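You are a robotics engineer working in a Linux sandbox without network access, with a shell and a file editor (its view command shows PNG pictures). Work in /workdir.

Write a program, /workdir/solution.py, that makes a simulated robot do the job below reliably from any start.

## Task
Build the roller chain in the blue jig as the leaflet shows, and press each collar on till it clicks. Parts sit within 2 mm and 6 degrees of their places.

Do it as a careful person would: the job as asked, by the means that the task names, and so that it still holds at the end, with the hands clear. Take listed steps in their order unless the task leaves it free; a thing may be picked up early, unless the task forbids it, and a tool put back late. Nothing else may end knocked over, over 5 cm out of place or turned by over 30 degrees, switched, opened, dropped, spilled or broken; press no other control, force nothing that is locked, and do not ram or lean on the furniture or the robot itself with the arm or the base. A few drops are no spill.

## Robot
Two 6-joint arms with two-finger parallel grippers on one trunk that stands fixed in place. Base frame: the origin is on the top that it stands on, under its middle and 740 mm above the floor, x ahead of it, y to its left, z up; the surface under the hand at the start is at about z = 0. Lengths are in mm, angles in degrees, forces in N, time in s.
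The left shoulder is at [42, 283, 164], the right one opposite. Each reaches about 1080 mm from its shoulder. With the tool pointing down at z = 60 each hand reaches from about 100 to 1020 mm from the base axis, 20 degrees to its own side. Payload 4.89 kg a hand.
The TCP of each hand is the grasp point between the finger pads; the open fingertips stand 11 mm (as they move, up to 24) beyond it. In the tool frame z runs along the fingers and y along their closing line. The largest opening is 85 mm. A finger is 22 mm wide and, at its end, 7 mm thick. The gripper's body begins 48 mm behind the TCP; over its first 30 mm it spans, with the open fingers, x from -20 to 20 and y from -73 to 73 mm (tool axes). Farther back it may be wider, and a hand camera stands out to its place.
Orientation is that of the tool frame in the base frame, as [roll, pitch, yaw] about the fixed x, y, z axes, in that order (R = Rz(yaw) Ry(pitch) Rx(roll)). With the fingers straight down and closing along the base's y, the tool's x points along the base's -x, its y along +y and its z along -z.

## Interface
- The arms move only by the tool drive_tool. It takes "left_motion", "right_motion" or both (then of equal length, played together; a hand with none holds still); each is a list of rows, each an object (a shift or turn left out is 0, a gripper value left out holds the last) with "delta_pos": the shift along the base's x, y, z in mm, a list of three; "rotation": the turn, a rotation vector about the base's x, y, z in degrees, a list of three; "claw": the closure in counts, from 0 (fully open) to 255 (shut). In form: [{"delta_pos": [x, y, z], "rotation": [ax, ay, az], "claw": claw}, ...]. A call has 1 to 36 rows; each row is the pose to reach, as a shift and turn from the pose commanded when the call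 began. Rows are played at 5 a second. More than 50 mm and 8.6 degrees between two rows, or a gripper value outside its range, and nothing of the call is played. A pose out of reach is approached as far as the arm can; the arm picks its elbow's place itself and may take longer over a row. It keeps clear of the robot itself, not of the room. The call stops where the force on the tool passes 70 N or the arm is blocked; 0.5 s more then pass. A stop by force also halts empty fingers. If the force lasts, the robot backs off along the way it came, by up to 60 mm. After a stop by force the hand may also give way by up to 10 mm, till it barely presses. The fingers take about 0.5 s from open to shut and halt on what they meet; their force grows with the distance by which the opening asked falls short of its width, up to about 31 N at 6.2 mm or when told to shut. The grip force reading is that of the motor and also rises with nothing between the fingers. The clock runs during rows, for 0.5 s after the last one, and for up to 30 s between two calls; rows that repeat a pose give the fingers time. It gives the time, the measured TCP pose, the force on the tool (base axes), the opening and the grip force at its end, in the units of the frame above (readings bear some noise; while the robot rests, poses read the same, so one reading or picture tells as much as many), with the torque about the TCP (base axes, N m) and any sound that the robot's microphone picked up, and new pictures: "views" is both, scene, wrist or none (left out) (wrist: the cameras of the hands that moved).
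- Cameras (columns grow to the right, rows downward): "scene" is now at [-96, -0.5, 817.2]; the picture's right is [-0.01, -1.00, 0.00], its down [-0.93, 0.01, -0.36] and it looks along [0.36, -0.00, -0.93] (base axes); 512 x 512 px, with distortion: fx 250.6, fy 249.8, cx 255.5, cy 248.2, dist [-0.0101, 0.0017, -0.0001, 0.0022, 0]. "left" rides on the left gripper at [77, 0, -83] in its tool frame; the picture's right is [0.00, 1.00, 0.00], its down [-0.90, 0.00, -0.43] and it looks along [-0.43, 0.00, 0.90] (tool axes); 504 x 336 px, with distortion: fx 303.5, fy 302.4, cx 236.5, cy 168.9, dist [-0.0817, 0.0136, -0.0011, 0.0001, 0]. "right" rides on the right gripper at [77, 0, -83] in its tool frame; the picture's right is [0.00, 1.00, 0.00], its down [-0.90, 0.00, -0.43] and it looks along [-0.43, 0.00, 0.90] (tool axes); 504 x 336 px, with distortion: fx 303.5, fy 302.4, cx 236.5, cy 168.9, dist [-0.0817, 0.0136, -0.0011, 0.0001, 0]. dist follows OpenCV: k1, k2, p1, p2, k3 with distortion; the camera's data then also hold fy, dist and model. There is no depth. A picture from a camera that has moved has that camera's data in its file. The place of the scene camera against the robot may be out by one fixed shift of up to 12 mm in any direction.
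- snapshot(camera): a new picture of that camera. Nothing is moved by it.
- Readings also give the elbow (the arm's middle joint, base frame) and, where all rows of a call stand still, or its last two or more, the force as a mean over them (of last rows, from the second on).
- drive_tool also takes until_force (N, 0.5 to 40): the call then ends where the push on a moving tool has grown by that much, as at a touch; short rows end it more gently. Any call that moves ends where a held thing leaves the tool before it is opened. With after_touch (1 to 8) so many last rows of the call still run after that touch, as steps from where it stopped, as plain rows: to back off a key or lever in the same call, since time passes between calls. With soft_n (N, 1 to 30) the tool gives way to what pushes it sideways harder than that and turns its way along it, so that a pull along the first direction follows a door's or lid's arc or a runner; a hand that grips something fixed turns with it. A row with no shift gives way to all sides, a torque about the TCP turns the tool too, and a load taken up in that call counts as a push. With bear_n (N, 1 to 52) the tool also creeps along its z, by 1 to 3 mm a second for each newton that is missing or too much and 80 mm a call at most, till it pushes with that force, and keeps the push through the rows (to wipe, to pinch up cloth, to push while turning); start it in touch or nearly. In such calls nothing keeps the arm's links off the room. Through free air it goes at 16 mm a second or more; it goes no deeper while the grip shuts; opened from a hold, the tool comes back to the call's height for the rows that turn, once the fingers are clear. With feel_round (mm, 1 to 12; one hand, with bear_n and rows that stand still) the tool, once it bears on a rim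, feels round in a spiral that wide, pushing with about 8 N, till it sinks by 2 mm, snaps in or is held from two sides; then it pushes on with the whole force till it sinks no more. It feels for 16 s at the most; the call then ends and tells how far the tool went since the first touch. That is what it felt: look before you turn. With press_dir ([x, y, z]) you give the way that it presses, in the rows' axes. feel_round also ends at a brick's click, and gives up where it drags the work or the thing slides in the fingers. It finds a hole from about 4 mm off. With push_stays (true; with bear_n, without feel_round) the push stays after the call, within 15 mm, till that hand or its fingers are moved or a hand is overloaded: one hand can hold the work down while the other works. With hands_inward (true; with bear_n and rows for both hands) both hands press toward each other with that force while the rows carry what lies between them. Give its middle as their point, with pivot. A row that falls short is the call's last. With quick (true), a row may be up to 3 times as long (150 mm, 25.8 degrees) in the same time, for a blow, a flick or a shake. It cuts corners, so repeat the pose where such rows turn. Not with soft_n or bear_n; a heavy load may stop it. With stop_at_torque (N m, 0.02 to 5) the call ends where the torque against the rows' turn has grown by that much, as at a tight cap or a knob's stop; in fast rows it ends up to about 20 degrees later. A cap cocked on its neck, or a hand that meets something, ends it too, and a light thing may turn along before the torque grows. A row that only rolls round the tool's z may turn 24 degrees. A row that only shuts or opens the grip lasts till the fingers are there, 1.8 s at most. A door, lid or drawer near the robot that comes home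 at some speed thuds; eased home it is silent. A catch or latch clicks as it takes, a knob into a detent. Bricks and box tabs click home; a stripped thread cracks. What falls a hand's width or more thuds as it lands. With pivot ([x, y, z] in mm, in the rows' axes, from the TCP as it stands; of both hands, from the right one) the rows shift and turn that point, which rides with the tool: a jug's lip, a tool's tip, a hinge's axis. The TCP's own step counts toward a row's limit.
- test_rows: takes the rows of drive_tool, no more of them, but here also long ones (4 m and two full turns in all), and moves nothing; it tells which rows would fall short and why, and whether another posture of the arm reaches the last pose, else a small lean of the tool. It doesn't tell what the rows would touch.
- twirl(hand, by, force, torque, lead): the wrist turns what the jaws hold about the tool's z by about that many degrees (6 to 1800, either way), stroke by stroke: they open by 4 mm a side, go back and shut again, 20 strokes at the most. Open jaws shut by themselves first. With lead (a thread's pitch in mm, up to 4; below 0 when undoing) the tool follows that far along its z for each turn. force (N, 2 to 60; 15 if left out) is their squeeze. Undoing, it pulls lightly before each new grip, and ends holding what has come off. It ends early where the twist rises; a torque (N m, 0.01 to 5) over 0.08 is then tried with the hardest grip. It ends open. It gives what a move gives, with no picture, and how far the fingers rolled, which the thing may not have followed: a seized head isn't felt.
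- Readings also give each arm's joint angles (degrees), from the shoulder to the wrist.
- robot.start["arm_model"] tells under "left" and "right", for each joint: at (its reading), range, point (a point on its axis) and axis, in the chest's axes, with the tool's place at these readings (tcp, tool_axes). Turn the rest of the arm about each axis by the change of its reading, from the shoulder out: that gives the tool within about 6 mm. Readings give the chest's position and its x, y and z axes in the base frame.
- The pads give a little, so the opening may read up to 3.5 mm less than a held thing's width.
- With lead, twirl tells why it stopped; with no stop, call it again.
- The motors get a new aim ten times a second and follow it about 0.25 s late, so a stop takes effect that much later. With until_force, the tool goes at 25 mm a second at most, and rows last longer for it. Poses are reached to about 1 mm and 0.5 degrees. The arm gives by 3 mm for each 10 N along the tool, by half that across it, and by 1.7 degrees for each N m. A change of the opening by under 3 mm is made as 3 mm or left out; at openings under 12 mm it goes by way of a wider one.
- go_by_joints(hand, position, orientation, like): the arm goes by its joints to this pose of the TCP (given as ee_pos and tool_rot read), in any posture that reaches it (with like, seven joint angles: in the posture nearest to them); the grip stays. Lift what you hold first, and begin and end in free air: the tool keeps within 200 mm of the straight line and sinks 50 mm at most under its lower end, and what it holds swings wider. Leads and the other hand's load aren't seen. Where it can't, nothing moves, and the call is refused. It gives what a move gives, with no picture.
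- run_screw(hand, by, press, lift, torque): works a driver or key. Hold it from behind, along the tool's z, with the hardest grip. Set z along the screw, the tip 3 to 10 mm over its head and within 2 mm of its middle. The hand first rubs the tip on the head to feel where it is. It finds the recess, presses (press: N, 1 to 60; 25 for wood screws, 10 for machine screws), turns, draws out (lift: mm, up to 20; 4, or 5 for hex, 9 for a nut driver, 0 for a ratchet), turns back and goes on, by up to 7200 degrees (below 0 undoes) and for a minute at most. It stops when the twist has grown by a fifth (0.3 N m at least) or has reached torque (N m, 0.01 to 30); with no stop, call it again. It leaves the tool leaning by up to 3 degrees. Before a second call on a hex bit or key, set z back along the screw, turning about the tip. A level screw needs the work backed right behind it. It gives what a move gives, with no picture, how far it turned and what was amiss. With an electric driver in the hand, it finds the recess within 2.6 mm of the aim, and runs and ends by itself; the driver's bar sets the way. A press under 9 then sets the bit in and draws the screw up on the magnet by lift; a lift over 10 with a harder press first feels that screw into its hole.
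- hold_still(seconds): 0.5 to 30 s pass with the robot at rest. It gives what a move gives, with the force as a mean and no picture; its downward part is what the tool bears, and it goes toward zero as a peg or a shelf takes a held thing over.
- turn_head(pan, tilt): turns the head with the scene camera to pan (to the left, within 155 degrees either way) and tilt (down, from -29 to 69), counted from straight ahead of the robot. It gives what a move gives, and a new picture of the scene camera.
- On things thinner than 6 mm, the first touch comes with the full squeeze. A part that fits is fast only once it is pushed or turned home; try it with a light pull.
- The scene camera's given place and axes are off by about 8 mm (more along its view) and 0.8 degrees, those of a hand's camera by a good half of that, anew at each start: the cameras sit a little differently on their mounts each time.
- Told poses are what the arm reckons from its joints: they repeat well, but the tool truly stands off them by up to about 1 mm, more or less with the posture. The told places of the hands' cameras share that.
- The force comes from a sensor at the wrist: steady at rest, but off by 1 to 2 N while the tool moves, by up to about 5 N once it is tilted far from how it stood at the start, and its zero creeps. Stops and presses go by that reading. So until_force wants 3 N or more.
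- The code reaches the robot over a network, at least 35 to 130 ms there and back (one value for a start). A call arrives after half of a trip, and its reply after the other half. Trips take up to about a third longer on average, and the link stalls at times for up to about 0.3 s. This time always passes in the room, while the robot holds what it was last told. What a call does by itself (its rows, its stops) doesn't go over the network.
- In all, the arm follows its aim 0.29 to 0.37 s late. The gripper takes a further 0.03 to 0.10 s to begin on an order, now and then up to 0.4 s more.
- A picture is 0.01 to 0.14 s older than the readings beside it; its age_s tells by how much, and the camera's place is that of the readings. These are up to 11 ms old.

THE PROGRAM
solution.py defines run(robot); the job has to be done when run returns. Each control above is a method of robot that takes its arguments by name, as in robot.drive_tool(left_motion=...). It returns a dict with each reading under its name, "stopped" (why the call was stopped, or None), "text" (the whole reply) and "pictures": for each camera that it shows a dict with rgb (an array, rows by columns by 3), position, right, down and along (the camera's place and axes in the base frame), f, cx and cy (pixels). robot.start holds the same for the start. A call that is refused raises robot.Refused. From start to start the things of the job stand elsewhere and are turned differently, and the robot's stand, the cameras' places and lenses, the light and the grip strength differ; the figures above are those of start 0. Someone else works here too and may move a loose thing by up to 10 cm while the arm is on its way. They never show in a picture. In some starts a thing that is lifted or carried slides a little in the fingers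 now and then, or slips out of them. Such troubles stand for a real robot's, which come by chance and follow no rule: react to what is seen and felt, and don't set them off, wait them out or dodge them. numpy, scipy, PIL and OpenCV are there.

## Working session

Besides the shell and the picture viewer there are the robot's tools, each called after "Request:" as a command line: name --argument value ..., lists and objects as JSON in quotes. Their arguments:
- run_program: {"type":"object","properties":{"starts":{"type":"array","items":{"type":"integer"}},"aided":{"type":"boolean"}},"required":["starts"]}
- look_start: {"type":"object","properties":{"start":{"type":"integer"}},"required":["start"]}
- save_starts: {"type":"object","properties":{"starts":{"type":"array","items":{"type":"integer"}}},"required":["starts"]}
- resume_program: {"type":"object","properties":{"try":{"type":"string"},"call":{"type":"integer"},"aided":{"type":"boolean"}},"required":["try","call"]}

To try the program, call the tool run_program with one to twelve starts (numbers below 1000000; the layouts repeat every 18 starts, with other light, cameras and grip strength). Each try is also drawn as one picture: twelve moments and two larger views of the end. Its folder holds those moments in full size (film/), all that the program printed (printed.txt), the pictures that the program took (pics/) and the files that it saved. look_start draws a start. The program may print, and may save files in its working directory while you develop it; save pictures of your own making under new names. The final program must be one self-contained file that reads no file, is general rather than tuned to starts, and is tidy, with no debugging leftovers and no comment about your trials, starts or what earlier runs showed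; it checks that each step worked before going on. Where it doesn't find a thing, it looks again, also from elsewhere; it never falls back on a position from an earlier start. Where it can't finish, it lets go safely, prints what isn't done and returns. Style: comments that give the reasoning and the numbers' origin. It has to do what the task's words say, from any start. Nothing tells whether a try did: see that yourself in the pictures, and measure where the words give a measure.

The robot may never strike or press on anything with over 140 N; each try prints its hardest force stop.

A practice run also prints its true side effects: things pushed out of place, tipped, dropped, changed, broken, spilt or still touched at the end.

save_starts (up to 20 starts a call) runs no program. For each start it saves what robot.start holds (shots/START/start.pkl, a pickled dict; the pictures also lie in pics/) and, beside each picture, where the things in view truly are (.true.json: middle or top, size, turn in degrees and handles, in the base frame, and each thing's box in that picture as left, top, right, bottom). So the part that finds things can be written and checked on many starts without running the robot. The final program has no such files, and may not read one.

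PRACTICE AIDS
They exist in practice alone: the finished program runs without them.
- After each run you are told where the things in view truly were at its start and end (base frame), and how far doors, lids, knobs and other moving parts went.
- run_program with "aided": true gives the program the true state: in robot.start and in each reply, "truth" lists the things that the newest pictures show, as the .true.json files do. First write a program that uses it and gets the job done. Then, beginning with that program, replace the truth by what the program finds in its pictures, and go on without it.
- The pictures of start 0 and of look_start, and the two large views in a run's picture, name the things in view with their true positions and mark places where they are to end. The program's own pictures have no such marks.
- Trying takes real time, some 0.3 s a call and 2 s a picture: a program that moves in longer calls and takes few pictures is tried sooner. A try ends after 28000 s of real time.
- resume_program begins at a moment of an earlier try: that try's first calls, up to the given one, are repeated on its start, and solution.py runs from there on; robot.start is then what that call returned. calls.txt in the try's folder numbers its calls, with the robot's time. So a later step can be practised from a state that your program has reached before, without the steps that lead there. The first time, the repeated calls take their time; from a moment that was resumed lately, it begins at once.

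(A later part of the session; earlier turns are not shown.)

```bash
cd /workdir; cat src/h_grasp.py; cat src/z_dev.py
```

```text
# ---------------------------------------------------------------------------------------------
# Ways to take a part and to put it down
# ---------------------------------------------------------------------------------------------

WIDTH = {"pin": 2 * SHANK_RADIUS, "plate": 18.5, "link": 18.5, "collar": 2 * COLLAR_RADIUS}
# Fingertips over the part's floor: a pin is held above its centre of weight. They would ride up over a plate
# that they overlap by under 3 mm, so for a plate they are aimed to just bear on its floor.
TIPS = {"pin": 24.0, "plate": -0.5, "link": 7.0, "collar": 1.8}
SLACK = {"pin": 4.0, "plate": 0.8, "link": 4.0, "collar": 2.3}  # how much higher they may be and still hold
PITCH_RANGE = (-42.0, 55.0)  # beyond it the camera or the housing opposite comes too near the mat


@dataclass
class Grasp:
    pose: np.ndarray
    width: float
    opening: float
    cost: float
    exact: bool  # good enough to build with; else the part is first set aside on the mat
    hand: str = ""


def grasp_pose(point, yaw, pitch, shift, tips, width, slack=math.inf):
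    """Fingers round a point, moved by shift along their width, their lowest corner at height tips.

    Leaning pads reach far down only near that corner: at the point, their edge is at most slack above it.
    """
    axes, low = tool_axes(make_pose(point, yaw, pitch)), math.copysign(11, pitch)
    corner = point - (shift + low) * axes[:, 0]
    corner += axes[:, 2] * (tips - corner[2]) / axes[2, 2]
    rise = gap(corner, point) * abs(math.tan(math.radians(pitch)))
    if rise > slack:
        corner[:2] += (point - corner)[:2] * (1 - slack / rise)
    return make_pose(corner + low * axes[:, 0] - tip_reach(width) * axes[:, 2], yaw, pitch)


def grasps_of(part):
    if part.lying:
        return righting_grasps(part)
    # Only on the mat or the rest is a part's height known well enough to build with at once.
    exact = part.lean < 1 and (abs(part.floor) < 1 or (part.kind == "plate" and abs(part.floor - REST_TOP) < 1))
    return round_grasps(part, exact) if part.kind in ROUND else long_grasps(part, exact)


def round_grasps(part, exact):
    """From any side; in a tight place with the part off the pads' middle, or with the tool leaning."""
    width, lifts = WIDTH[part.kind], (0, 7) if part.kind == "pin" else (0,)
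    upright = product((0,), (0, 5, -5), lifts, (10, 6))
    leaning = [(pitch, 6 * np.sign(pitch), 0, 8) for pitch in (8, -8, 15, -15, 30, -30, 42)]
    for (pitch, shift, lift, spare), yaw in product([*upright, *leaning], range(0, 360, 15)):
        pose = grasp_pose(part.middle, yaw, pitch, shift, part.floor + TIPS[part.kind] + lift, width, SLACK[part.kind])
        # A pin's fingers open wider than its head, so that they clear it in a pocket's rim too.
        yield Grasp(pose, width, max(width, 2 * HEAD_RADIUS) + spare, abs(pitch) + abs(shift) + lift + 10 - spare,
                    exact and pitch == 0)


def long_grasps(part, exact):
    """By the waist if there is room, else with the tool leaning away, by one eye or by both ends."""
    def grasp(along, yaw, pitch, width, opening, cost, exact=False):
        point = part.middle + along * part.axes[:, 0]
        # On a part that leans on something, the tips lie flush with its underside.
        slope = math.degrees(math.asin(part.axes[:, 2] @ heading(yaw)))
        tips = max(part.floor, point[2] - HEIGHT[kind] / 2 - 11 * abs(part.axes[2, 0])) + TIPS[kind]
        slack = SLACK[kind] if pitch and width != WIDTH[kind] else math.inf
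        return Grasp(grasp_pose(point, yaw, pitch + slope, 0, tips, width, slack), width, opening, cost, exact)

    kind, ahead, level = part.kind, bearing(part.axes[:, 0]), part.lean < 1
    for yaw, pitch in product((ahead, ahead + 180), (0, 5, -5, 15, -15, 25, -25, 38, -38)):
        # The pads meet the hollow waist with their two edges, and the higher one would ride up over a plate.
        if kind == "link" or pitch == 0:
            yield grasp(0, yaw, pitch, WIDTH[kind], 31, 3 * abs(pitch), exact and abs(pitch) < 10)
        if level:
            yield grasp(0, yaw + 90, pitch, LENGTH, 85, 20 + abs(pitch))
        # Taken askew, a part turns square to the pads as they shut.
        for side, askew in product((1, -1), (0, 20, -20, 35, -35) if level else (0,)):
            yield grasp(side * PITCH / 2, yaw + askew, pitch, 2 * EYE_RADIUS, 33 + abs(askew) / 2,
                        30 + abs(pitch) + 2 * abs(askew))


def righting_grasps(part):
    """Across a part on its side, with the tool leaning so that it can swing the part upright."""
    kind, ahead = part.kind, bearing(part.axes[:, 2])
    width = LENGTH if kind == "link" else WIDTH[kind]
    point = part.origin + 28 * part.axes[:, 2] if kind == "pin" else part.middle
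    for yaw, pitch, aside, spare in product((ahead, ahead + 180), (-35, 50, -25, -10, 25, 0), (0, 4, -4), (11, 7)):
        # The pads' lowest corners reach under the point, which so lies equally far from both their edges.
        inset = (point[2] - part.floor) / (abs(math.sin(math.radians(pitch))) + math.cos(math.radians(pitch)))
        pose = grasp_pose(point, yaw, pitch, aside - np.sign(pitch) * max(0.0, 11 - inset), part.floor + 0.8, width)
        needed = upright_pitch(squared(part.into(pose[:3], tool_axes(pose))))
        # Let go within 40 degrees of upright, a collar or a link falls the right way; a pin doesn't.
        short = abs(needed - np.clip(needed, *PITCH_RANGE))
        if short < (12 if kind == "pin" else 40):
            yield Grasp(pose, width, min(85, width + spare), short + 2 * abs(aside) + 11 - spare, False)


def squared(held):
    """A part in the tool frame, as the flat pads centre it and turn it square to themselves."""
    closing = np.array([0.0, 1.0, 0.0])
    if held.kind in ROUND:
        across = closing - held.axes[:, 2] * held.axes[1, 2]
    else:
        nearest = np.argmax(abs(held.axes[1]))
        across = held.axes[:, nearest] * np.sign(held.axes[1, nearest])
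    held = held.moved(-closing * held.middle[1], np.degrees(np.cross(across / np.linalg.norm(across), closing)))
    # All but a pin are the same either way up.
    flip = held.kind != "pin" and abs(wrap(upright_pitch(held) - np.mean(PITCH_RANGE))) > 90
    return held.moved(np.zeros(3), 180 * flip * closing)


def upright_pitch(held):
    """The tool's pitch at which the held part stands upright."""
    return math.degrees(math.atan2(held.axes[0, 2], -held.axes[2, 2]))


def hanging(held, pitch):
    """The held part about the TCP, with the tool at yaw 0 and that pitch."""
    return held.out_of(np.zeros(3), tool_axes(make_pose((0, 0, 0), 0, pitch)))


def seating_poses(held, seat):
    """The poses that put the held part on its seat, either way round."""
    pitch = upright_pitch(held)
    level = hanging(held, pitch)
    first = bearing(seat.axes[:, 0]) - (0 if held.kind in ROUND else bearing(level.axes[:, 0]))
    return [make_pose(seat.origin - turn(UP, yaw) @ level.origin, yaw, pitch)
            for yaw in first + np.arange(0, 360, 30 if held.kind in ROUND else 180)]




# ======== development wrapper ========
import pickle, traceback, time as _time
np.set_printoptions(precision=1, suppress=True, linewidth=200)
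LOG = []
def log(*a):
    LOG.append(' '.join(str(x) for x in a))
def _f(x):
    if isinstance(x, Part): return f"{x.kind}{x.middle.round(1).tolist()} y{bearing(x.axes[:,0]):.0f} l{x.lean:.0f} s{x.score:.2f}"
    if isinstance(x, Grasp): return f"G({x.hand} {x.pose.round(1).tolist()} o{x.opening} c{x.cost:.0f} {'E' if x.exact else 'rough'})"
    if isinstance(x, np.ndarray): return str(x.round(1).tolist())
    if isinstance(x, Picture): return 'pic'
    if isinstance(x, (tuple, list)): return '(' + ', '.join(_f(y) for y in x) + ')'
    if isinstance(x, float): return f'{x:.2f}'
    return str(x)
CALLS = [0]; JOB = []; FRESH = [False]; RNG = []; DROP = 0.0
def dump():
    import copy
    j = copy.copy(JOB[0]); j.robot = None; j.arms = copy.copy(j.arms); j.arms.robot = None
    if j.bench is None: return
    j.bench = j.arms.bench = copy.copy(j.bench); j.bench.overviews = []
    def plain(o):
        if type(o).__module__ == __name__ or type(o).__name__ in ('Job', 'Arms', 'Bench', 'Leaflet', 'Part', 'Camera', 'Grasp'):
            return ('__obj__', type(o).__name__, plain(o.__dict__))
        if isinstance(o, dict): return {k: plain(v) for k, v in o.items() if k != 'pictures' and isinstance(k, str)}
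        if type(o) in (list, tuple): return type(o)(plain(v) for v in o)
        return o
    import gzip
    with gzip.open(f's{CALLS[0]:03d}.pkl.gz', 'wb', 1) as f: pickle.dump(plain(j), f)
def _held(): return _f(JOB[0].held) + ' ' + _f(JOB[0].grasp)
def _wrap(owner, name, args=True):
    fn = getattr(owner, name) if isinstance(owner, type) else owner[name]
    def w(*a, **k):
        b = a[1:] if isinstance(owner, type) else a
        try: r = fn(*a, **k)
        except Exception as e:
            log(f"#{CALLS[0]} {name}", _f(b) if args else '', 'RAISED', repr(e)); dump(); raise
        if name == 'take': FRESH[0] = True
        log(f"#{CALLS[0]} {name}", _f(b) if args else '', '->', _held() if name == 'take' else _f(r)); return r
    setattr(owner, name, w) if isinstance(owner, type) else owner.__setitem__(name, w)
for _n in ('look_at', 'take', 'set_aside', 'has_slid', 'insert', 'sits', 'press', 'handiest', 'check_pins'): _wrap(Job, _n)
for _n in ('measure', 'calibrate'): _wrap(globals(), _n, False)
class Spy:
    def __init__(s, r): s.r, s.start, s.Refused, s.rec = r, r.start, r.Refused, []
    def __getattr__(s, n):
        def f(**k):
            h = 'left' if 'left_motion' in k else 'right'
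            drop = n == 'drive_tool' and JOB[0].arms.holding and FRESH[0] and 'until_force' not in k and len(k[h + '_motion']) > 4
            if drop: FRESH[0] = False
            if drop and RNG[0].random() < DROP:
                rows = k[h + '_motion']; m = int(RNG[0].integers(3, min(len(rows), 11)))
                rows = [dict(r) for r in rows[:m + 2]]
                for r in rows[m - 1:]: r['claw'] = claw_for(min(85, JOB[0].arms.holding + 12))
                s.r.drive_tool(**{h + '_motion': rows}, views='none')
                L = dict(s.r.drive_tool(**{h + '_motion': [{'claw': 255}] * 4}, views='wrist')); CALLS[0] += 2
                L['stopped'] = 'injected'; log('DROPPED', JOB[0].held.kind, [(t['centre'], t['yaw'], t['tilt']) for t in L.get('truth', []) if JOB[0].held.kind in t['name'] and 'centre' in t and gap(t['centre'], L[h + '_ee_pos']) < 100 and t['name'][-4:] not in ('rest', 'oard')])
            else:
                L = getattr(s.r, n)(**k); CALLS[0] += 1
            extra = [l[:130] for l in L['text'].split('\n') if l.startswith('heard') or 'out of reach' in l or (l.startswith('stopped') and 'as much as was asked' not in l)]
            if n == 'drive_tool':
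                log(f"   #{CALLS[0]} t{L['time']:.0f} {h[0]} n{len(k[h+'_motion'])}", L[h + '_ee_pos'], f"y{wrap(L[h+'_tool_rot'][2]-180):.0f} w{L[h+'_width']}", 'F' + str(L[h + '_wrist_force']) if 'until_force' in k else '', 'TOUCH' if L['stopped'] else '', 'PIC' if L.get('pictures') else '', *extra)
            if L.get('pictures'):
                pickle.dump({'L': L, 'cams': {h: c.__dict__ for h, c in JOB[0].arms.cameras.items()}}, open(f'c{CALLS[0]:03d}.pkl', 'wb'))
            return L
        return f
_init = Job.__init__
def _init2(self, robot): JOB.append(self); _init(self, robot)
Job.__init__ = _init2
_print = print
def print(*a):
    log('PRINT', *a)
    if 'Trying' not in a[0]: _print(f'#{CALLS[0]}', *a)
_run = run
def run(robot):
    RNG.append(np.random.default_rng(int(robot.start['pictures']['scene']['rgb'].sum())))
    try: _run(Spy(robot))
    except Exception: log(traceback.format_exc()); _print(traceback.format_exc()[-600:])
    finally:
        open('log.txt', 'w').write('\n'.join(LOG))
        j = JOB[0]; _print('time', j.arms.reply['time'], 'calls', CALLS[0])
        pickle.dump({'jigs': j.jigs, 'cams': {h: c.__dict__ for h, c in j.arms.cameras.items()}}, open('cal.pkl', 'wb'))
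```

```bash
cd /workdir; cat src/i_job.py
```

```text
# ---------------------------------------------------------------------------------------------
# The job
# ---------------------------------------------------------------------------------------------

# The leaflet's steps, as each part's seat in the jig's frame.
SEATS = [Part(kind, np.array([x, 0.0, z]), np.eye(3)) for kind, places, z in (
    ("pin", POCKETS, POCKET_FLOOR), ("plate", (-50, 50), JIG_TOP), ("link", (-100, 0, 100), 18.2),
    ("plate", (-50, 50), 38.3), ("collar", POCKETS, 42.4)) for x in places]
NEEDED = {kind: sum(seat.kind == kind for seat in SEATS) for kind in HEIGHT}
PIN_TOP = POCKET_FLOOR + HEIGHT["pin"]
TRIES = 30  # steps for one seat, which include clearing the jig and standing parts up


def cramp(room):
    """What it costs to have only so much room."""
    return max(0.0, COMFORT - room) ** 2 / 5 if room > 2 else math.inf


def like(pose, others, distance, angle):
    """How many of the other poses are within that distance and that yaw of this one."""
    return sum(np.linalg.norm(pose[:3] - other[:3]) < distance and abs(wrap(pose[3] - other[3])) < angle for other in others)


class Job:
    def __init__(self, robot):
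        self.robot, self.arms = robot, Arms(robot)
        self.bench = self.cells = self.mat = self.unsearched = None
        self.held = self.grasp = None  # the part in the tool frame, and how it was taken
        self.jigs, self.used_views, self.failed_views, self.failed_grasps = {}, [], [], []
        self.filled, self.clicks = [], {}  # seats, and for each collar that was pressed whether it clicked
        self.shaken = False  # something has fallen near the jig

    # ----- Getting to know the bench -----

    def prepare(self):
        arms = self.arms
        arms.wake()
        scene, jig = self.find_jig()
        self.bench = arms.bench = Bench(scene, jig)
        # The left arm goes first: it has no wall beside it, and the wall's place isn't yet sure.
        arms.swing("right", IDLE_SWING)
        arms.hand = "left"
        pictures = self.calibrate(jig)
        align(scene, self.jigs["left"])
        self.bench = arms.bench = Bench(scene, self.jigs["left"])
        self.cells = self.bench.points[::8, ::8]
        x, y = self.cells[..., 0], self.cells[..., 1]
        # Parts may lie anywhere on the mat before the leaflets, even just inside the fence.
        self.mat = (x > 10) & (x < 580) & (y < self.bench.jig[0][1] + 430)
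        for leaflet in self.bench.leaflets:
            self.mat &= leaflet.distance(self.cells) > 0
        self.unsearched = 1.0 * self.mat
        for picture in pictures:
            self.note(picture)
        arms.use("right")
        for picture in self.calibrate(self.jigs["left"]):
            self.note(picture)

    def find_jig(self):
        pan, tilt = self.robot.start["head pan, tilt"]
        for looks in ((), (pan - 20, tilt - 8), (pan + 20, tilt - 8), (0, 50)):
            reply = self.robot.turn_head(pan=looks[0], tilt=looks[1]) if looks else self.robot.snapshot(camera="scene")
            scene = Picture(reply["pictures"]["scene"], Camera())
            jig = find_jig(scene, (50, -600), (600, 400))
            if jig:
                return scene, jig
        raise GiveUp("the jig wasn't found")

    def calibrate(self, jig):
        """Looks at the jig from three sides, and from places far apart along it, which fixes its yaw."""
        arms, hand = self.arms, self.arms.hand
        side, pictures = SIDE[hand], []
        views = ((20, 0, 200, 0), (0, -130 * side, 110, 0), (0, 130 * side, 110, 0), (0, 40 * side, 110, 90 * side),
                 (0, 0, 110, -90 * side))
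        for lift in (0, 30):
            for x, y, z, yaw in views:
                nearby = (make_pose(jig[0] + (x + dx, y + dy * side, z + lift), yaw + turned)
                          for dx, dy, turned in sorted(product((0, 25, 50), range(0, 201, 25), (0, 20, -20)),
                                                       key=lambda shift: np.abs(shift).sum()))
                view = next((pose for pose in nearby if arms.room(hand, pose) > 20), None)
                if view is not None:
                    arms.travel(view, lowest=110, look=True)
                    pictures.append(arms.picture)
            if len(pictures) >= 3:
                self.jigs[hand], agreement = calibrate(pictures, jig)
                if agreement > 0.7:
                    return pictures
        raise GiveUp(f"the {hand} hand's camera couldn't be calibrated on the jig")

    def view_quality(self, pose):
        """How well each cell shows from a pose: best a little ahead of the point under the camera."""
        best = pose[:3] - 10 * heading(pose[3])
        return np.exp(-((self.cells[..., :2] - best[:2]) ** 2).sum(2) / (0.85 * pose[2]) ** 2)

    def note(self, picture, close_to=None):
        seen, bare = self.bench.note(picture, close_to)
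        empty = cv2.erode(bare.astype(np.uint8), disc(6))[::8, ::8] > 0
        quality = self.view_quality(pose_of(*picture.tool))
        self.unsearched *= np.where(empty, 0, 1 - quality * np.where(seen[::8, ::8], 0.9, 0.3))

    def suspect(self, place):
        """A part has gone from here, and may be anywhere, but most likely near."""
        near = np.exp(-((self.cells[..., :2] - place[:2]) ** 2).sum(2) / 130 ** 2)
        self.unsearched = np.maximum(self.unsearched, self.mat * (0.15 + 3 * near))

    def search(self):
        """Looks where most is still unseen, until all parts are known or nothing is left to see."""
        arms, bench = self.arms, self.bench
        while any(bench.count(kind) < needed for kind, needed in NEEDED.items()):
            views = []
            for x, y, yaw in product((120, 190, 260, 330, 400, 460), self.cells[0, ::4, 1], range(0, 360, 45)):
                pose = make_pose((x, y, 220), yaw)
                ahead = (self.cells - pose[:3]) @ heading(yaw)
                gain = (self.unsearched * self.view_quality(pose) * (ahead > -85)).sum()
                gain *= 0.3 ** like(pose, self.used_views, 40, 30)
                for hand in SIDE:
                    way = gap(pose, arms.pose) + 2 * abs(unwound(hand, pose)[3] - arms.pose[3]) if hand == arms.hand else 3000
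                    if gain > 2:
                        views.append((gain / (1500 + way), hand, pose))
            views.sort(key=lambda view: -view[0])
            hand, pose = next(((hand, pose) for _, hand, pose in views if arms.room(hand, pose) > 20), (None, None))
            if hand is None:
                return
            self.used_views.append(pose)
            arms.use(hand)
            arms.travel(pose, opening=85, look=True)
            self.note(arms.picture)

    # ----- Taking a part -----

    def seating(self, hand, held, seat, yaw):
        """The cost and the pose of the best way to seat the held part, coming from that yaw."""
        return min(((cramp(self.arms.room(hand, pose)) + abs(unwound(hand, pose)[3] - yaw) / 60, pose)
                    for pose in seating_poses(held, seat.out_of(*self.jigs[hand]))), key=lambda way: way[0])

    def best_grasp(self, part, seat, hands=tuple(SIDE), least=1.0):
        """Weighs the room for arm and fingers, a change of hands and a detour over the mat."""
        arms, relief = self.arms, Relief(self.bench, part.middle, part)
        options = []
        for grasp in grasps_of(part):
            room = relief.room(grasp.pose, grasp.opening)
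            if room < least:
                continue
            grasp.cost += 2 * max(0.0, 8 - max(room, 0)) ** 1.5
            grasp.cost += 30 * like(grasp.pose, self.failed_grasps, 15, 25)
            for hand in hands:
                turning = abs(unwound(hand, grasp.pose)[3] - arms.pose[3]) / 30 if hand == arms.hand else 25
                options.append(replace(grasp, hand=hand, cost=grasp.cost + turning))
        best = None
        for grasp in sorted(options, key=lambda grasp: grasp.cost):
            if best and grasp.cost > best.cost:
                break
            grasp.cost += cramp(min(arms.room(grasp.hand, at_height(grasp.pose, z)) for z in (grasp.pose[2], 70, 120)))
            if grasp.cost < (best.cost if best else math.inf) and seat:
                held = part.into(grasp.pose[:3], tool_axes(grasp.pose))
                extra = self.seating(grasp.hand, held, seat, unwound(grasp.hand, grasp.pose)[3])[0] if grasp.exact else math.inf
                grasp.exact, grasp.cost = extra < 80, grasp.cost + min(extra, 80)
            if grasp.cost < (best.cost if best else math.inf):
                best = grasp
        return best

    def look_at(self, part, grasp, z):
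        """A close look, from as nearly over the grasp as room and a clear sight allow.

        Gives the picture, and the part if it is found in it.
        """
        arms, bench = self.arms, self.bench
        arms.use(grasp.hand)
        relief, best = Relief(bench, part.middle, part), (math.inf, None)
        aside, lower = (0, 20, -20, 45, -45, 70, -70), (0, -40) if z > HOVER_Z + 40 else (0, 30)
        offsets = np.array(list(product(aside, aside, lower, range(-180, 180, 30), {0, grasp.pose[4]})))
        for offset in sorted(offsets, key=lambda offset: abs(offset).sum()):
            pose, cost = make_pose((*part.middle[:2], z), grasp.pose[3]) + offset, abs(offset).sum() / 10
            if cost < best[0]:
                cost += cramp(arms.room(grasp.hand, pose)) + 20 * like(pose, self.failed_views, 50, 50)
            if cost < best[0]:
                view = bench.overviews[-1].foreseen((pose[:3], tool_axes(pose)), grasp.opening)
                cost += 80 * (relief.hidden(part, view.eye) + 1 - view.shows(part.body, border=15).mean())
                best = (cost, pose) if cost < best[0] else best
        if best[1] is None:
            raise Trouble(f"there is no room to look at the {part.kind}")
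        arms.travel(best[1], opening=grasp.opening, look=True)
        self.failed_views.append(best[1])
        picture = arms.picture
        self.note(picture, close_to=part.middle)
        again = [other for other in bench.loose if other.kind == part.kind and gap(other.middle, part.middle) < 25]
        return picture, min(again, key=lambda other: gap(other.middle, part.middle), default=None)

    def take(self, part, seat):
        """Measures the part from close by and picks it up, for that seat if there is one."""
        arms, bench = self.arms, self.bench

        def plan(hands, least):
            grasp = self.best_grasp(part, seat, hands, least)
            if grasp is None:
                part.score = 0
                raise Trouble(f"there is no room to take the {part.kind}")
            return grasp

        # What hasn't been seen from close by counts as an obstacle, so at first the fingers' room is no bar.
        earlier = list(self.failed_views)
        far, found = self.look_at(part, plan(SIDE, -math.inf), 190)
        if found:
            part = found
            near, found = self.look_at(part, plan(SIDE, -math.inf), HOVER_Z)
            bench.loose = [other for other in bench.loose if other is not found]
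            found = measure([far, near], found or part, bench.floors(part))
        if not found or found.score < 0.55:
            self.suspect(part.middle)
            raise Trouble(f"the {part.kind} isn't where it was")
        part, self.failed_views = found, earlier
        bench.loose.append(part)
        grasp = plan([arms.hand], 1.0)
        pose = unwound(arms.hand, grasp.pose)
        arms.travel(at_height(pose, pose[2] + HEIGHT[part.kind] + 15), opening=grasp.opening)
        self.failed_grasps.append(pose)
        # A floor that was only estimated is felt for.
        if arms.go(at_height(pose, pose[2] - 5 * (part.floor > 1 and not grasp.exact)), step=5, touch=5):
            # Fingers that met a floor but are well down the part's sides can still lift it.
            short = arms.tool()[0][2] - pose[2]
            tips = pose[2] + short + (finger_points(grasp.width) @ tool_axes(pose)[2]).min()
            if short > 3 and (short > 8 or tips > part.body[:, 2].max() - 2):
                raise Trouble(f"the fingers met something on the way to the {part.kind}")
            grasp.exact &= short <= 3
        try:
            arms.grip(grasp.width, grasp.width if grasp.exact else min(grasp.width, WIDTH[part.kind]))
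        except Trouble:
            arms.release(grasp.opening)
            raise
        bench.loose.remove(part)
        self.held, self.grasp = squared(part.into(*arms.tool())), grasp

    # ----- Putting it down -----

    @property
    def carrying_height(self):
        return max(HOVER_Z, CLEAR_Z + np.linalg.norm(self.held.body[:, ::2], axis=1).max()
                   if abs(self.grasp.pose[4]) > 10 else CLEAR_Z + self.held.body[:, 2].max())

    def free_place(self, pitch):
        """The nearest pose that stands the held part on free mat, where the left arm reaches it well."""
        arms, bench, level = self.arms, self.bench, hanging(self.held, pitch)
        fingers = finger_points(arms.width) @ tool_axes(make_pose((0, 0, 0), 0, pitch))[2]
        height = -min(level.floor, fingers.min())
        space = cv2.distanceTransform(bench.bare.astype(np.uint8), cv2.DIST_L2, 5)[::8, ::8] * bench.CELL
        for other in bench.loose:
            space = np.minimum(space, np.linalg.norm(self.cells[..., None, :2] - other.body[::4, :2], axis=3).min(2))
        space -= 0 if level.kind in ROUND else PITCH / 2
        costs = np.linalg.norm(self.cells - arms.pose[:3] * (1, 1, 0), axis=2) + 12 * np.maximum(0, 55 - space)
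        for spot in self.cells[space > 25][np.argsort(costs[space > 25])]:
            if min(arms.room("left", make_pose(spot + 30 * UP, yaw)) for yaw in (0, -90)) < COMFORT:
                continue
            poses = [unwound(arms.hand, make_pose(spot + height * UP - turn(UP, yaw) @ (level.middle * (1, 1, 0)), yaw, pitch))
                     for yaw in arms.pose[3] + np.arange(0, 360, 20)]
            poses = [pose for pose in poses if min(arms.room(arms.hand, at_height(pose, z)) for z in (height, 120)) > 18]
            relief = Relief(bench, spot) if poses else None
            poses = [pose for pose in poses if relief.room(pose, self.grasp.opening) > 6]
            if poses:
                return min(poses, key=lambda pose: abs(pose[3] - arms.pose[3]))
        return None

    def set_aside(self):
        """Stands the held part upright on the mat; where the arm can't lean so far, it is only moved."""
        arms, pitch = self.arms, float(np.clip(upright_pitch(self.held), *PITCH_RANGE))
        pose = next((pose for pose in map(self.free_place, (pitch, 0.8 * pitch, 0.0)) if pose is not None), None)
        if pose is None:
            raise Trouble("there is no free place on the mat")
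        arms.travel(at_height(pose, pose[2] + 14), self.carrying_height)
        arms.go(at_height(pose, pose[2] - 8), step=2.5, touch=4)
        part = self.held.out_of(*arms.tool())
        self.bench.loose.append(resting(part.kind, part.middle * (1, 1, 0), bearing(part.axes[:, 0])))
        self.let_go()
        arms.rise()

    def let_go(self):
        """A grasp counts as failed until it has brought its part to a place."""
        self.arms.release(self.grasp.opening)
        self.failed_grasps.pop()

    def has_slid(self):
        """Whether the newest picture shows the held part elsewhere in the fingers than it was taken."""
        picture = self.arms.picture
        expected = self.held.out_of(*picture.tool)
        found = fit_part([picture], expected, (2, 0.4, 0.3, 0, 4, 0.5), (5, 3, 2, 1.5), picture.tool[1])
        moved = np.linalg.norm(picture.pixels(found.body) - picture.pixels(expected.body), axis=1)
        return found.score < 0.55 or moved.mean() > 4

    def insert(self, seat):
        """Lowers the held part on to its seat by feel and lets go, unless it has slid or won't go on."""
        arms, kind = self.arms, self.held.kind
        pose = unwound(arms.hand, self.seating(arms.hand, self.held, seat, arms.pose[3])[1])
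        way_in = JIG_TOP - POCKET_FLOOR if kind == "pin" else PIN_TOP - seat.origin[2]
        arms.clicked = False
        try:
            arms.travel(at_height(pose, self.carrying_height), self.carrying_height, look=True)
            if self.has_slid():
                raise Trouble(f"the {kind} has slid in the fingers")
            # The part's place is least sure along the fingers' width, so a miss is sought there first.
            for shift in ((0, 0), (1, 0), (-1, 0), (0, 0.8), (0, -0.8), (2, 0), (-2, 0)):
                aim = pose + np.r_[tool_axes(pose)[:, :2] @ shift * (0.8 if kind == "pin" else 1.3), 0, 0]
                over = at_height(aim, pose[2] + way_in + 5)
                arms.go(over)
                arms.go(at_height(aim, pose[2] - 2), step=3, touch=6)
                # A pin that missed stands 3.8 mm higher, on the pocket's rim; the others 12 mm or more.
                if arms.tool()[0][2] - pose[2] < (2.6 if kind == "pin" else 4):
                    break
                arms.rise(over[2])
            else:
                raise Trouble(f"the {kind} wouldn't go on to its seat")
            self.let_go()
        except Slipped:
            # Lost over its seat, it may have dropped on to it.
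            if gap(arms.pose, pose) > 30:
                raise
            self.shaken = True
        arms.rise()
        arms.go(at_height(pose, HOVER_Z), opening=self.grasp.opening, look=True)
        if not self.sits(seat):
            raise Slipped(f"the {kind} isn't on its seat")
        self.set_filled([*self.filled, seat])

    def sits(self, seat):
        """Whether the newest picture shows a part on that seat."""
        target = seat.out_of(*self.jigs[self.arms.hand])
        found = fit_part([self.arms.picture], target, (1.5, 1.5, 0, 0, 0, 0 if seat.kind in ROUND else 2), (4, 3, 2, 1.5))
        return found.score > 0.5 and gap(found.origin, target.origin) < 1.8

    def set_filled(self, seats):
        self.filled, self.bench.built = seats, [seat.out_of(*self.bench.jig) for seat in seats]

    def over(self, seat):
        """A roomy pose over a seat for the working hand, turned as little as need be."""
        arms = self.arms
        place = seat.out_of(*self.jigs[arms.hand]).origin
        poses = [unwound(arms.hand, make_pose((*place[:2], HOVER_Z), arms.pose[3] + turned)) for turned in range(0, 360, 30)]
        return min(poses, key=lambda pose: cramp(arms.room(arms.hand, pose)) + abs(pose[3] - arms.pose[3]) / 30)

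    def check_pins(self):
        """A falling part may have knocked over a pin that no plate holds yet."""
        for seat in self.filled:
            held = any(other.kind == "plate" and gap(other.origin, seat.origin) < PITCH for other in self.filled)
            if seat.kind == "pin" and not held:
                self.arms.travel(self.over(seat), opening=85, look=True)
                if not self.sits(seat):
                    self.set_filled([other for other in self.filled if other is not seat])
                    self.suspect(self.arms.pose)
        self.shaken = False

    def press(self, seat):
        """A gripped collar slides in the pads before it clicks, so the fingertips push on its top."""
        arms = self.arms
        pose = at_height(self.over(seat), seat.top[2] + tip_reach(0))
        # Collars click at about 21 N; 40 N is the most that a touch may be set to.
        for force in (30, 36, 40):
            if arms.clicked:
                break
            arms.travel(at_height(pose, pose[2] + 10), opening=2 * SHANK_RADIUS + 3)
            # The arm gives 0.3 mm for each N, so the aim lies that much deeper.
            arms.go(at_height(pose, pose[2] - 0.3 * force - 4), step=1.5, touch=force)
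            arms.rise()
        self.clicks[seat] = arms.clicked

    # ----- The steps -----

    def handiest(self, parts, seat):
        def cost(part):
            grasp = self.best_grasp(part, seat, least=-math.inf)
            return grasp.cost + gap(part.middle, self.arms.pose) / 40 + 200 * (1 - part.score) if grasp else math.inf
        return min(parts, key=cost)

    def work_on(self, seat):
        """Does the next thing that this seat needs."""
        arms, bench = self.arms, self.bench
        if arms.holding:
            return self.set_aside()
        if seat in self.filled:
            return self.press(seat)
        self.search()
        if not any(part.kind == seat.kind for part in bench.loose):
            self.unsearched = 1.0 * self.mat
            self.search()
        blocking = [part for part in bench.loose if bench.in_the_way(part)]
        parts = [part for part in bench.loose if part.kind == seat.kind]
        if blocking:
            self.take(self.handiest(blocking, None), None)
        elif self.shaken:
            self.check_pins()
        elif parts:
            self.take(self.handiest(parts, seat), seat)
            if self.grasp.exact:
                self.insert(seat)
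        else:
            raise GiveUp(f"no {seat.kind} was found")

    def build(self):
        """Works on the first seat of the leaflet that isn't done, until none is left."""
        tries = Counter()
        while seat := next((seat for seat in SEATS if seat not in (self.clicks if seat.kind == "collar" else self.filled)), None):
            tries[seat] += 1
            if tries[seat] > TRIES:
                raise GiveUp(f"a {seat.kind} couldn't be put in")
            try:
                self.work_on(seat)
            except Trouble as trouble:
                print(f"Trying again, as {trouble}.")
                if isinstance(trouble, Slipped):
                    self.suspect(self.arms.pose)
                    self.shaken |= gap(self.arms.pose, self.bench.jig[0]) < 200
                with suppress(Trouble):
                    self.arms.rise()

    def finish(self):
        """Puts down what is still held, if need be right where the hand is, and parks."""
        arms = self.arms
        with suppress(Trouble):
            if arms.holding:
                self.set_aside()
        with suppress(Trouble):
            if arms.holding:
                arms.go(at_height(arms.pose, 10), step=4, touch=4)
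        with suppress(Trouble):
            if arms.holding:
                arms.release(self.grasp.opening)
            arms.rise()
            if self.bench:
                arms.travel(parked(arms.hand, 0))


def run(robot):
    job = Job(robot)
    try:
        job.prepare()
        job.build()
    except (GiveUp, Trouble) as reason:
        print(f"Not done: {reason}.")
    job.finish()
    print(f"{len(job.filled)} of {len(SEATS)} parts are in, and {sum(job.clicks.values())} of {NEEDED['collar']} collars clicked.")
```

```bash
cd /workdir; cat off.py pv.py lg.sh ev.sh ed.py; ls runs | tail -30; df -h . | tail -1; cat src/e_arm.py
```

```text
import glob,json,pickle,numpy as np,cv2,sys,time
from PIL import Image, ImageDraw
import lib0,data
from scipy.optimize import least_squares
src=''.join(open(f).read() for f in sorted(glob.glob('/workdir/src/[a-z]_*.py')) if not f.endswith('z_dev.py'))
exec(compile(src,'sol','exec'),globals())
np.set_printoptions(precision=2,suppress=True,linewidth=160)
def tool_of(d):
    A=np.array([d['right'],d['down'],d['along']]); R=A.T@CAMERA_AXES
    return d['position']-R@CAMERA_PLACE,R
def pic(path,cam,opening=85.):
    d=lib0.load(path[:-4] if path.endswith('.png') else path); return Picture(d,cam,None if 'scene' in path else tool_of(d),opening)
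def draw(p,parts,sc=2,col=None):
    im=cv2.resize(p.data['rgb'],None,fx=sc,fy=sc,interpolation=cv2.INTER_CUBIC)
    for q in parts:
        O=placed(seen_outline(p,q),q.origin,q.axes) if hasattr(q,'kind') else q
        U=(p.pixels(O[:,0])+.5)*sc-.5
        for u in U:
            if 0<=u[0]<im.shape[1]-1 and 0<=u[1]<im.shape[0]-1: im[int(round(u[1])),int(round(u[0]))]=col or (255,0,0)
        if hasattr(q,'kind'): cv2.putText(im,f'{q.kind[:3]} {q.score:.2f}',(int(U[:,0].max()),int(U[:,1].mean())),0,.4,(255,255,0))
    return im
def sheet(ims,cols,out='/workdir/v/a.png'):
    h=max(i.shape[0] for i in ims); w=max(i.shape[1] for i in ims); W=Image.new('RGB',(w*cols,h*((len(ims)+cols-1)//cols)))
    for k,i in enumerate(ims): W.paste(Image.fromarray(np.ascontiguousarray(i)),(k%cols*w,k//cols*h))
    W.save(out)
def cpic(run,n,hand=None):
    D=pickle.load(open(f'/workdir/runs/{run}/c{n:03d}.pkl','rb')); L=D['L']
    hand=hand or [h for h in L['pictures']][0]
    cam=Camera()
    if hand in D['cams']: cam.__dict__.update(D['cams'][hand])
    if hand=='scene': return Picture(L['pictures'][hand],cam),L
    tool=(np.array(L[hand+'_ee_pos'],float),Rotation.from_euler('xyz',L[hand+'_tool_rot'],degrees=True).as_matrix())
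    return Picture(L['pictures'][hand],cam,tool,L[hand+'_width']),L
def lab(im,t):
    im=np.ascontiguousarray(im); cv2.putText(im,str(t),(4,14),0,.5,(255,255,0)); return im
def state(run,n):
    import gzip
    def un(o):
        if type(o) is tuple and len(o)==3 and isinstance(o[0],str) and o[0]=='__obj__':
            x=object.__new__(globals()[o[1]]); x.__dict__.update(un(o[2])); return x
        if isinstance(o,dict): return {k:un(v) for k,v in o.items()}
        if type(o) in (list,tuple): return type(o)(un(v) for v in o)
        return o
    j=un(pickle.load(gzip.open(f'/workdir/runs/{run}/s{n:03d}.pkl.gz'))); j.arms.bench=j.bench; return j
NAMES={'chain pin':'pin','outer plate':'plate','roller link':'link','collar':'collar'}
def crop(p,c,half=45,sc=2,parts=()):
    u=p.pixels(np.array(c,float)); im=draw(p,parts,sc); x,y=(u*sc).astype(int); h=half*sc
    im=np.pad(im,((h,h),(h,h),(0,0))); return np.ascontiguousarray(im[y:y+2*h,x:x+2*h])
def odd(runs,kind=None):
    for run in runs:
        for f in sorted(glob.glob(f'/workdir/runs/{run}/c[0-9]*.pkl')):
            n=int(f[-7:-4])
            if n<20: continue
            p,L=cpic(run,n)
            if p.tool is None: continue
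            for t in L.get('truth',[]):
                if t['name'] in NAMES and 20<t['tilt']<160 and t['centre'][2]<50 and kind in(None,NAMES[t['name']]) and p.shows(np.array([t['centre']],float),15)[0]: yield run,n,p,t
from off import *
# pv.py run:n[,n..] ... ; prints truth of parts near the tool
ims=[]
for a in sys.argv[1:]:
    run,ns=a.split(':')
    for n in map(int,ns.split(',')):
        try: p,L=cpic(run,n)
        except Exception as e: print(run,n,'none'); continue
        near=[t for t in L.get('truth',[]) if t['name'] in NAMES and gap(t['centre'],p.tool[0])<45]
        print(run,n,p.tool[0].round(),[(NAMES[t['name']],t['centre'],t['yaw'],t['tilt']) for t in near])
        ims.append(lab(cv2.resize(p.data['rgb'],None,fx=.78,fy=.78,interpolation=cv2.INTER_AREA),f'{run[9:]} {n}'))
sheet(ims,3)
#!/bin/bash
# lg.sh run from to [width]
awk -v a=$2 -v b=$3 '{ if (match($0,/^ *#[0-9]+/)) { s=substr($0,RSTART,RLENGTH); gsub(/[ #]/,"",s); n=s+0 } if (n>=a && n<=b) print }' /workdir/runs/$1/log.txt | sed -E 's/ \(the readings.*//; s/; the commanded.*//; s/ l0 / /g; s/\.0([],])/\1/g; s/ +$//' | cut -c1-${4:-190}
#!/bin/bash
# ev.sh run [from to]: events only
./lg.sh $1 ${2:-0} ${3:-9999} 400 | grep -E "^DROPPED|^PRINT|^#[0-9]+ (take|insert|check_pins|press|set_aside|tip_over)" | grep -v "RAISED" | sed -E 's/^(#[0-9]+) take \(([a-z]+\[[^]]*\] y[-0-9]+( l[0-9]+)?).*G\(([lr])[a-z]+ \[[^,]*,[^,]*,[^,]*, ([^]]*)\] o([0-9.]+) (c[0-9]+ [a-zE]+)\)/\1 take \2 \4 \5 o\6 \7/; s/ insert \(([a-z]+)\[([-0-9]+).*/ IN \1 \2/; s/PRINT Trying again, as /  ! /; s/ \(\) -> None//; s/ press \(.*/ press/' | uniq -c | sed -E 's/^ +1 //'
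def sub(f,old,new):
    f='/workdir/src/'+f; s=open(f).read(); assert s.count(old)==1,(f,old,s.count(old)); open(f,'w').write(s.replace(old,new))
def cut(f,a,b,new):
    f='/workdir/src/'+f; s=open(f).read(); assert s.count(a)==1,(f,a,s.count(a)); i=s.index(a); j=s.index(b,i) if b else len(s); open(f,'w').write(s[:i]+new+s[j:])
012_start47
012_start49
012_start53
013_start37
013_start41
013_start43
014_start37
015_start36
015_start39
015_start40
015_start44
015_start45
015_start46
015_start48
015_start50
015_start51
015_start52
016_start39
017_start54
017_start55
017_start56
017_start57
017_start58
017_start59
017_start60
017_start61
017_start64
017_start65
017_start67
017_start71
/dev/vda        252G  5.2G   77G   7% /
# ---------------------------------------------------------------------------------------------
# The arms. A pose is [x, y, z, yaw, pitch] of the TCP. At yaw 0 the fingers close along y, with
# the camera on the robot's side; a positive pitch turns the camera up about the closing line.
# ---------------------------------------------------------------------------------------------

SIDE = {"right": 1, "left": -1}
OTHER = {"right": "left", "left": "right"}

# From robot.start["arm_model"].
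BASE_X, BASE_Y, SHOULDER_Z = 60.0, 420.0, 164.0
UPPER_ARM, FOREARM, OFFSET, NECK, HAND = 425.0, 392.2, 134.0, 100.0, 242.0


def make_pose(place, yaw, pitch=0.0):
    return np.array([*place, yaw, pitch], float)


def at_height(pose, z):
    return make_pose((pose[0], pose[1], z), *pose[3:])


def tool_axes(pose):
    ahead, pitch = heading(pose[3]), math.radians(pose[4])
    return np.array([math.sin(pitch) * UP - math.cos(pitch) * ahead, heading(pose[3] + 90),
                     -math.cos(pitch) * UP - math.sin(pitch) * ahead]).T


def pose_of(place, axes):
    return make_pose(place, bearing(axes[:, 1]) - 90, math.degrees(math.atan2(axes[2, 0], -axes[2, 2])))


def arm_base(hand):
    return np.array([BASE_X, -BASE_Y * SIDE[hand], 0.0])


def arm_heading(hand, wrist):
    """Where the arm's plane points: it passes the wrist by OFFSET on the outer side."""
    reach = wrist - arm_base(hand)
    return bearing(reach) - SIDE[hand] * math.degrees(math.asin(OFFSET / max(OFFSET, gap(reach, (0, 0)))))


def unwound(hand, pose):
    """The pose with its yaw counted so that turning to it never takes the wrist through its stop."""
    ahead = arm_heading(hand, pose[:3] - HAND * tool_axes(pose)[:, 2])
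    return make_pose(pose[:3], ahead + wrap(pose[3] - ahead), pose[4])


def parked(hand, swing):
    """High over the bench. Swung inward, the arm turns its wide shoulder away from the parts."""
    side = SIDE[hand]
    return make_pose(arm_base(hand) + turn(UP, side * swing) @ (380, side * OFFSET, 640), side * swing)


def row_of_balls(a, b, radius, count):
    return np.c_[np.linspace(a, b, count), np.full(count, radius)]


# Balls as x, y, z and radius, sized from the pictures and from the poses that test_rows refuses.
HEAD_MOUNT = np.concatenate([row_of_balls((0, 0, 10), (0, 0, 65), 34, 3),
                             row_of_balls((-20, 0, 105), (-240, 0, 620), 35, 14), [(-96, 0, 830, 65)]])
# A block overhangs the mount's foot, and the robot doesn't keep clear of it by itself: its two corners.
BLOCK = np.array([(-50.0, -27.0, 80.0), (73.0, 27.0, 105.0)])
MOUNT_SOLIDS = [arc(0, 30, 60, 16)[:, 0], np.array(list(product(*BLOCK.T)))]
# The gripper: linkage, body, fingers, the camera on its bracket, and a housing opposite to it.
GRIPPER = np.array([(0, 45, -68, 22), (0, -45, -68, 22), (0, 0, -100, 38), (0, 25, -28, 20), (0, -25, -28, 20),
                    (0, 0, 5, 18), (40, 0, -108, 24), (68, 0, -97, 20),
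                    *((-44, y, z, 21) for y in (8, -8) for z in (-95, -122))], float)


def arm_balls(hand, pose):
    """Balls that fill the arm, as (base to upper arm, elbow to wrist, hand); None if out of reach."""
    axes, base = tool_axes(pose), arm_base(hand)
    wrist = pose[:3] - HAND * axes[:, 2]
    direction = arm_heading(hand, wrist)
    ahead, left = heading(direction), heading(direction + 90)
    inward, shoulder = SIDE[hand] * left, base + SHOULDER_Z * UP
    neck = np.cross(axes[:, 2], left)
    # Keep off the wrist's singular posture and 7 degrees off its last joint's stops.
    if np.linalg.norm(neck) < 0.6 or abs(math.degrees(math.atan2(neck @ axes[:, 1], -neck @ axes[:, 0]))) > 168:
        return None
    knuckle = wrist - NECK * neck / np.linalg.norm(neck) - OFFSET * inward
    out, up = (knuckle - shoulder) @ ahead, knuckle[2] - SHOULDER_Z
    span = math.hypot(out, up)
    # The elbow folds to a span of 118 mm and stretches to 817 mm.
    if gap(wrist, base) < OFFSET + 30 or not 128 < span < 806:
        return None
    rise = math.atan2(up, out) + math.acos((UPPER_ARM ** 2 + span ** 2 - FOREARM ** 2) / (2 * UPPER_ARM * span))
    if rise > math.radians(170):
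        return None
    elbow = shoulder + UPPER_ARM * (math.cos(rise) * ahead + math.sin(rise) * UP)
    beside = OFFSET * inward
    upper = [[(*(base + 10 * UP), 76)], row_of_balls(base + 70 * UP, shoulder, 83, 3),
             row_of_balls(shoulder + beside / 2, shoulder + beside, 63, 2),
             row_of_balls(shoulder + beside, elbow + beside, 54, 9)]
    lower = [row_of_balls(elbow + beside, elbow, 61, 3), row_of_balls(elbow, knuckle, 44, 10),
             row_of_balls(knuckle, knuckle + beside, 45, 4)]
    grip = [row_of_balls(knuckle + beside, wrist, 45, 3), row_of_balls(wrist, pose[:3] - 140 * axes[:, 2], 39, 3),
            np.c_[pose[:3] + GRIPPER[:, :3] @ axes.T, GRIPPER[:, 3]]]
    return tuple(np.concatenate(balls) for balls in (upper, lower, grip))


def ball_gap(a, b):
    return float((np.linalg.norm(a[:, None, :3] - b[:, :3], axis=2) - a[:, 3:] - b[:, 3]).min())


@cache
def finger_points(opening):
    """Points on the faces of both fingers, at most 6 mm apart, in the tool frame."""
    points = []
    for half, y0, y1, z0, z1 in finger_boxes(opening)[:3]:
        lines = [np.linspace(a, b, int((b - a) / 6) + 2) for a, b in ((-half, half), (y0, y1), (z0, z1))]
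        box = np.stack(np.meshgrid(*lines, indexing="ij"), -1)
        face = np.ones(box.shape[:3], bool)
        face[1:-1, 1:-1, 1:-1] = False
        points += [box[face], box[face] * (1, -1, 1)]
    return np.concatenate(points)
```

```bash
cd /workdir; ls runs | head -60 | tr '\n' ' '; for r in runs/015_*; do r=${r#runs/}; echo "== $r"; ./ev.sh $r | grep -B1 -A2 "!" | cut -c1-150 | head -24; done
```

```text
002_start0 003_start0 004_start0 005_start0 006_start19 006_start20 006_start21 006_start23 006_start24 006_start25 006_start26 006_start27 006_start29 006_start31 006_start32 006_start35 007_start0 008_start0 008_start3 009_start3 010_start0 010_start11 010_start17 010_start7 011_start0 011_start11 011_start17 011_start7 012_start37 012_start38 012_start41 012_start42 012_start43 012_start47 012_start49 012_start53 013_start37 013_start41 013_start43 014_start37 015_start36 015_start39 015_start40 015_start44 015_start45 015_start46 015_start48 015_start50 015_start51 015_start52 016_start39 017_start54 017_start55 017_start56 017_start57 017_start58 017_start59 017_start60 017_start61 017_start64 == 015_start36
#114 take link[182.2, -2.8, 10.2] y-48 r 312.3, -0 o31 c1 E
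  ! the part slipped out of the fingers.
#117 check_pins
#126 take link[52, -226.7, 10.1] y126 l 305.7, 0 o31 c1 E
#132 IN link -100
      2   ! the link isn't where it was.
#142 take link[196.9, -124.7, 10.1] y-59 l 300.7, 0 o31 c1 E
#148 IN link 0
--
#174 take plate[316.1, -286.8, 18.1] y-77 l 103, -0 o31 c0 E
  ! the part slipped out of the fingers.
#177 check_pins
#182 take plate[273.8, -297.5, 18.2] y103 l 103, -0 o31 c0 E
== 015_start39
== 015_start40
#150 take plate[157.7, -289.2, 18.2] y-92 l 268.2, -5 o31 c45 E
  ! the part slipped out of the fingers.
#158 take plate[150, -289.4, 18.2] y-90 l 270.1, -5 o31 c73 E
  ! the part slipped out of the fingers.
PRINT Not done: no plate was found.
PRINT 10 of 15 parts are in, and 0 of 4 collars clicked.
== 015_start44
#130 take plate[362.4, -297.2, 18.1] y-63 l 297.2, 0 o31 c0 E
  ! the part slipped out of the fingers.
#133 check_pins
#138 take plate[245.6, -359, 18.1] y117 l 297.2, 0 o31 c0 E
  ! the part slipped out of the fingers.
#146 take plate[245.5, -344.1, 18.2] y-67 l 293.4, 0 o31 c0 E
#152 IN plate -50
--
#163 IN plate 50
  ! the fingers closed to 0 mm, not 17.
  ! the collar isn't where it was.
#177 take collar[159.2, 125.9, 8.5] y0 l 300, 0 o27.0 c0 E
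#183 IN collar -75
== 015_start45
== 015_start46
#124 take link[328.6, -161.4, 10.2] y-101 r -101.6, 0 o31 c11 E
  ! the link isn't on its seat.
#129 check_pins
#134 take link[334.2, -146.8, 10.1] y-87 r -86.3, -0 o31 c0 E
--
#169 take plate[225.8, -427.5, 18.2] y-75 l -74.8, 5 o31 c76 E
  ! the part slipped out of the fingers.
#177 take plate[268.3, -416.6, 18.2] y-75 l 285.3, -0 o31 c0 E
#183 IN plate -50
     30   ! there is no room to take the plate.
PRINT Not done: a plate couldn't be put in.
PRINT 10 of 15 parts are in, and 0 of 4 collars clicked.
== 015_start48
== 015_start50
#142 take plate[276.3, -319.7, 18.2] y79 l 259.5, -0 o31 c0 E
  ! the part slipped out of the fingers.
#150 take plate[276.4, -318.9, 18.2] y-100 l 259.5, -0 o31 c0 E
#156 IN plate -50
== 015_start51
  ! there is no room to take the collar.
#32 take collar[233.1, -159.2, 8.4] y93 l90 r 179.6, -35 o28.0 c43 rough
#37 set_aside
== 015_start52
```

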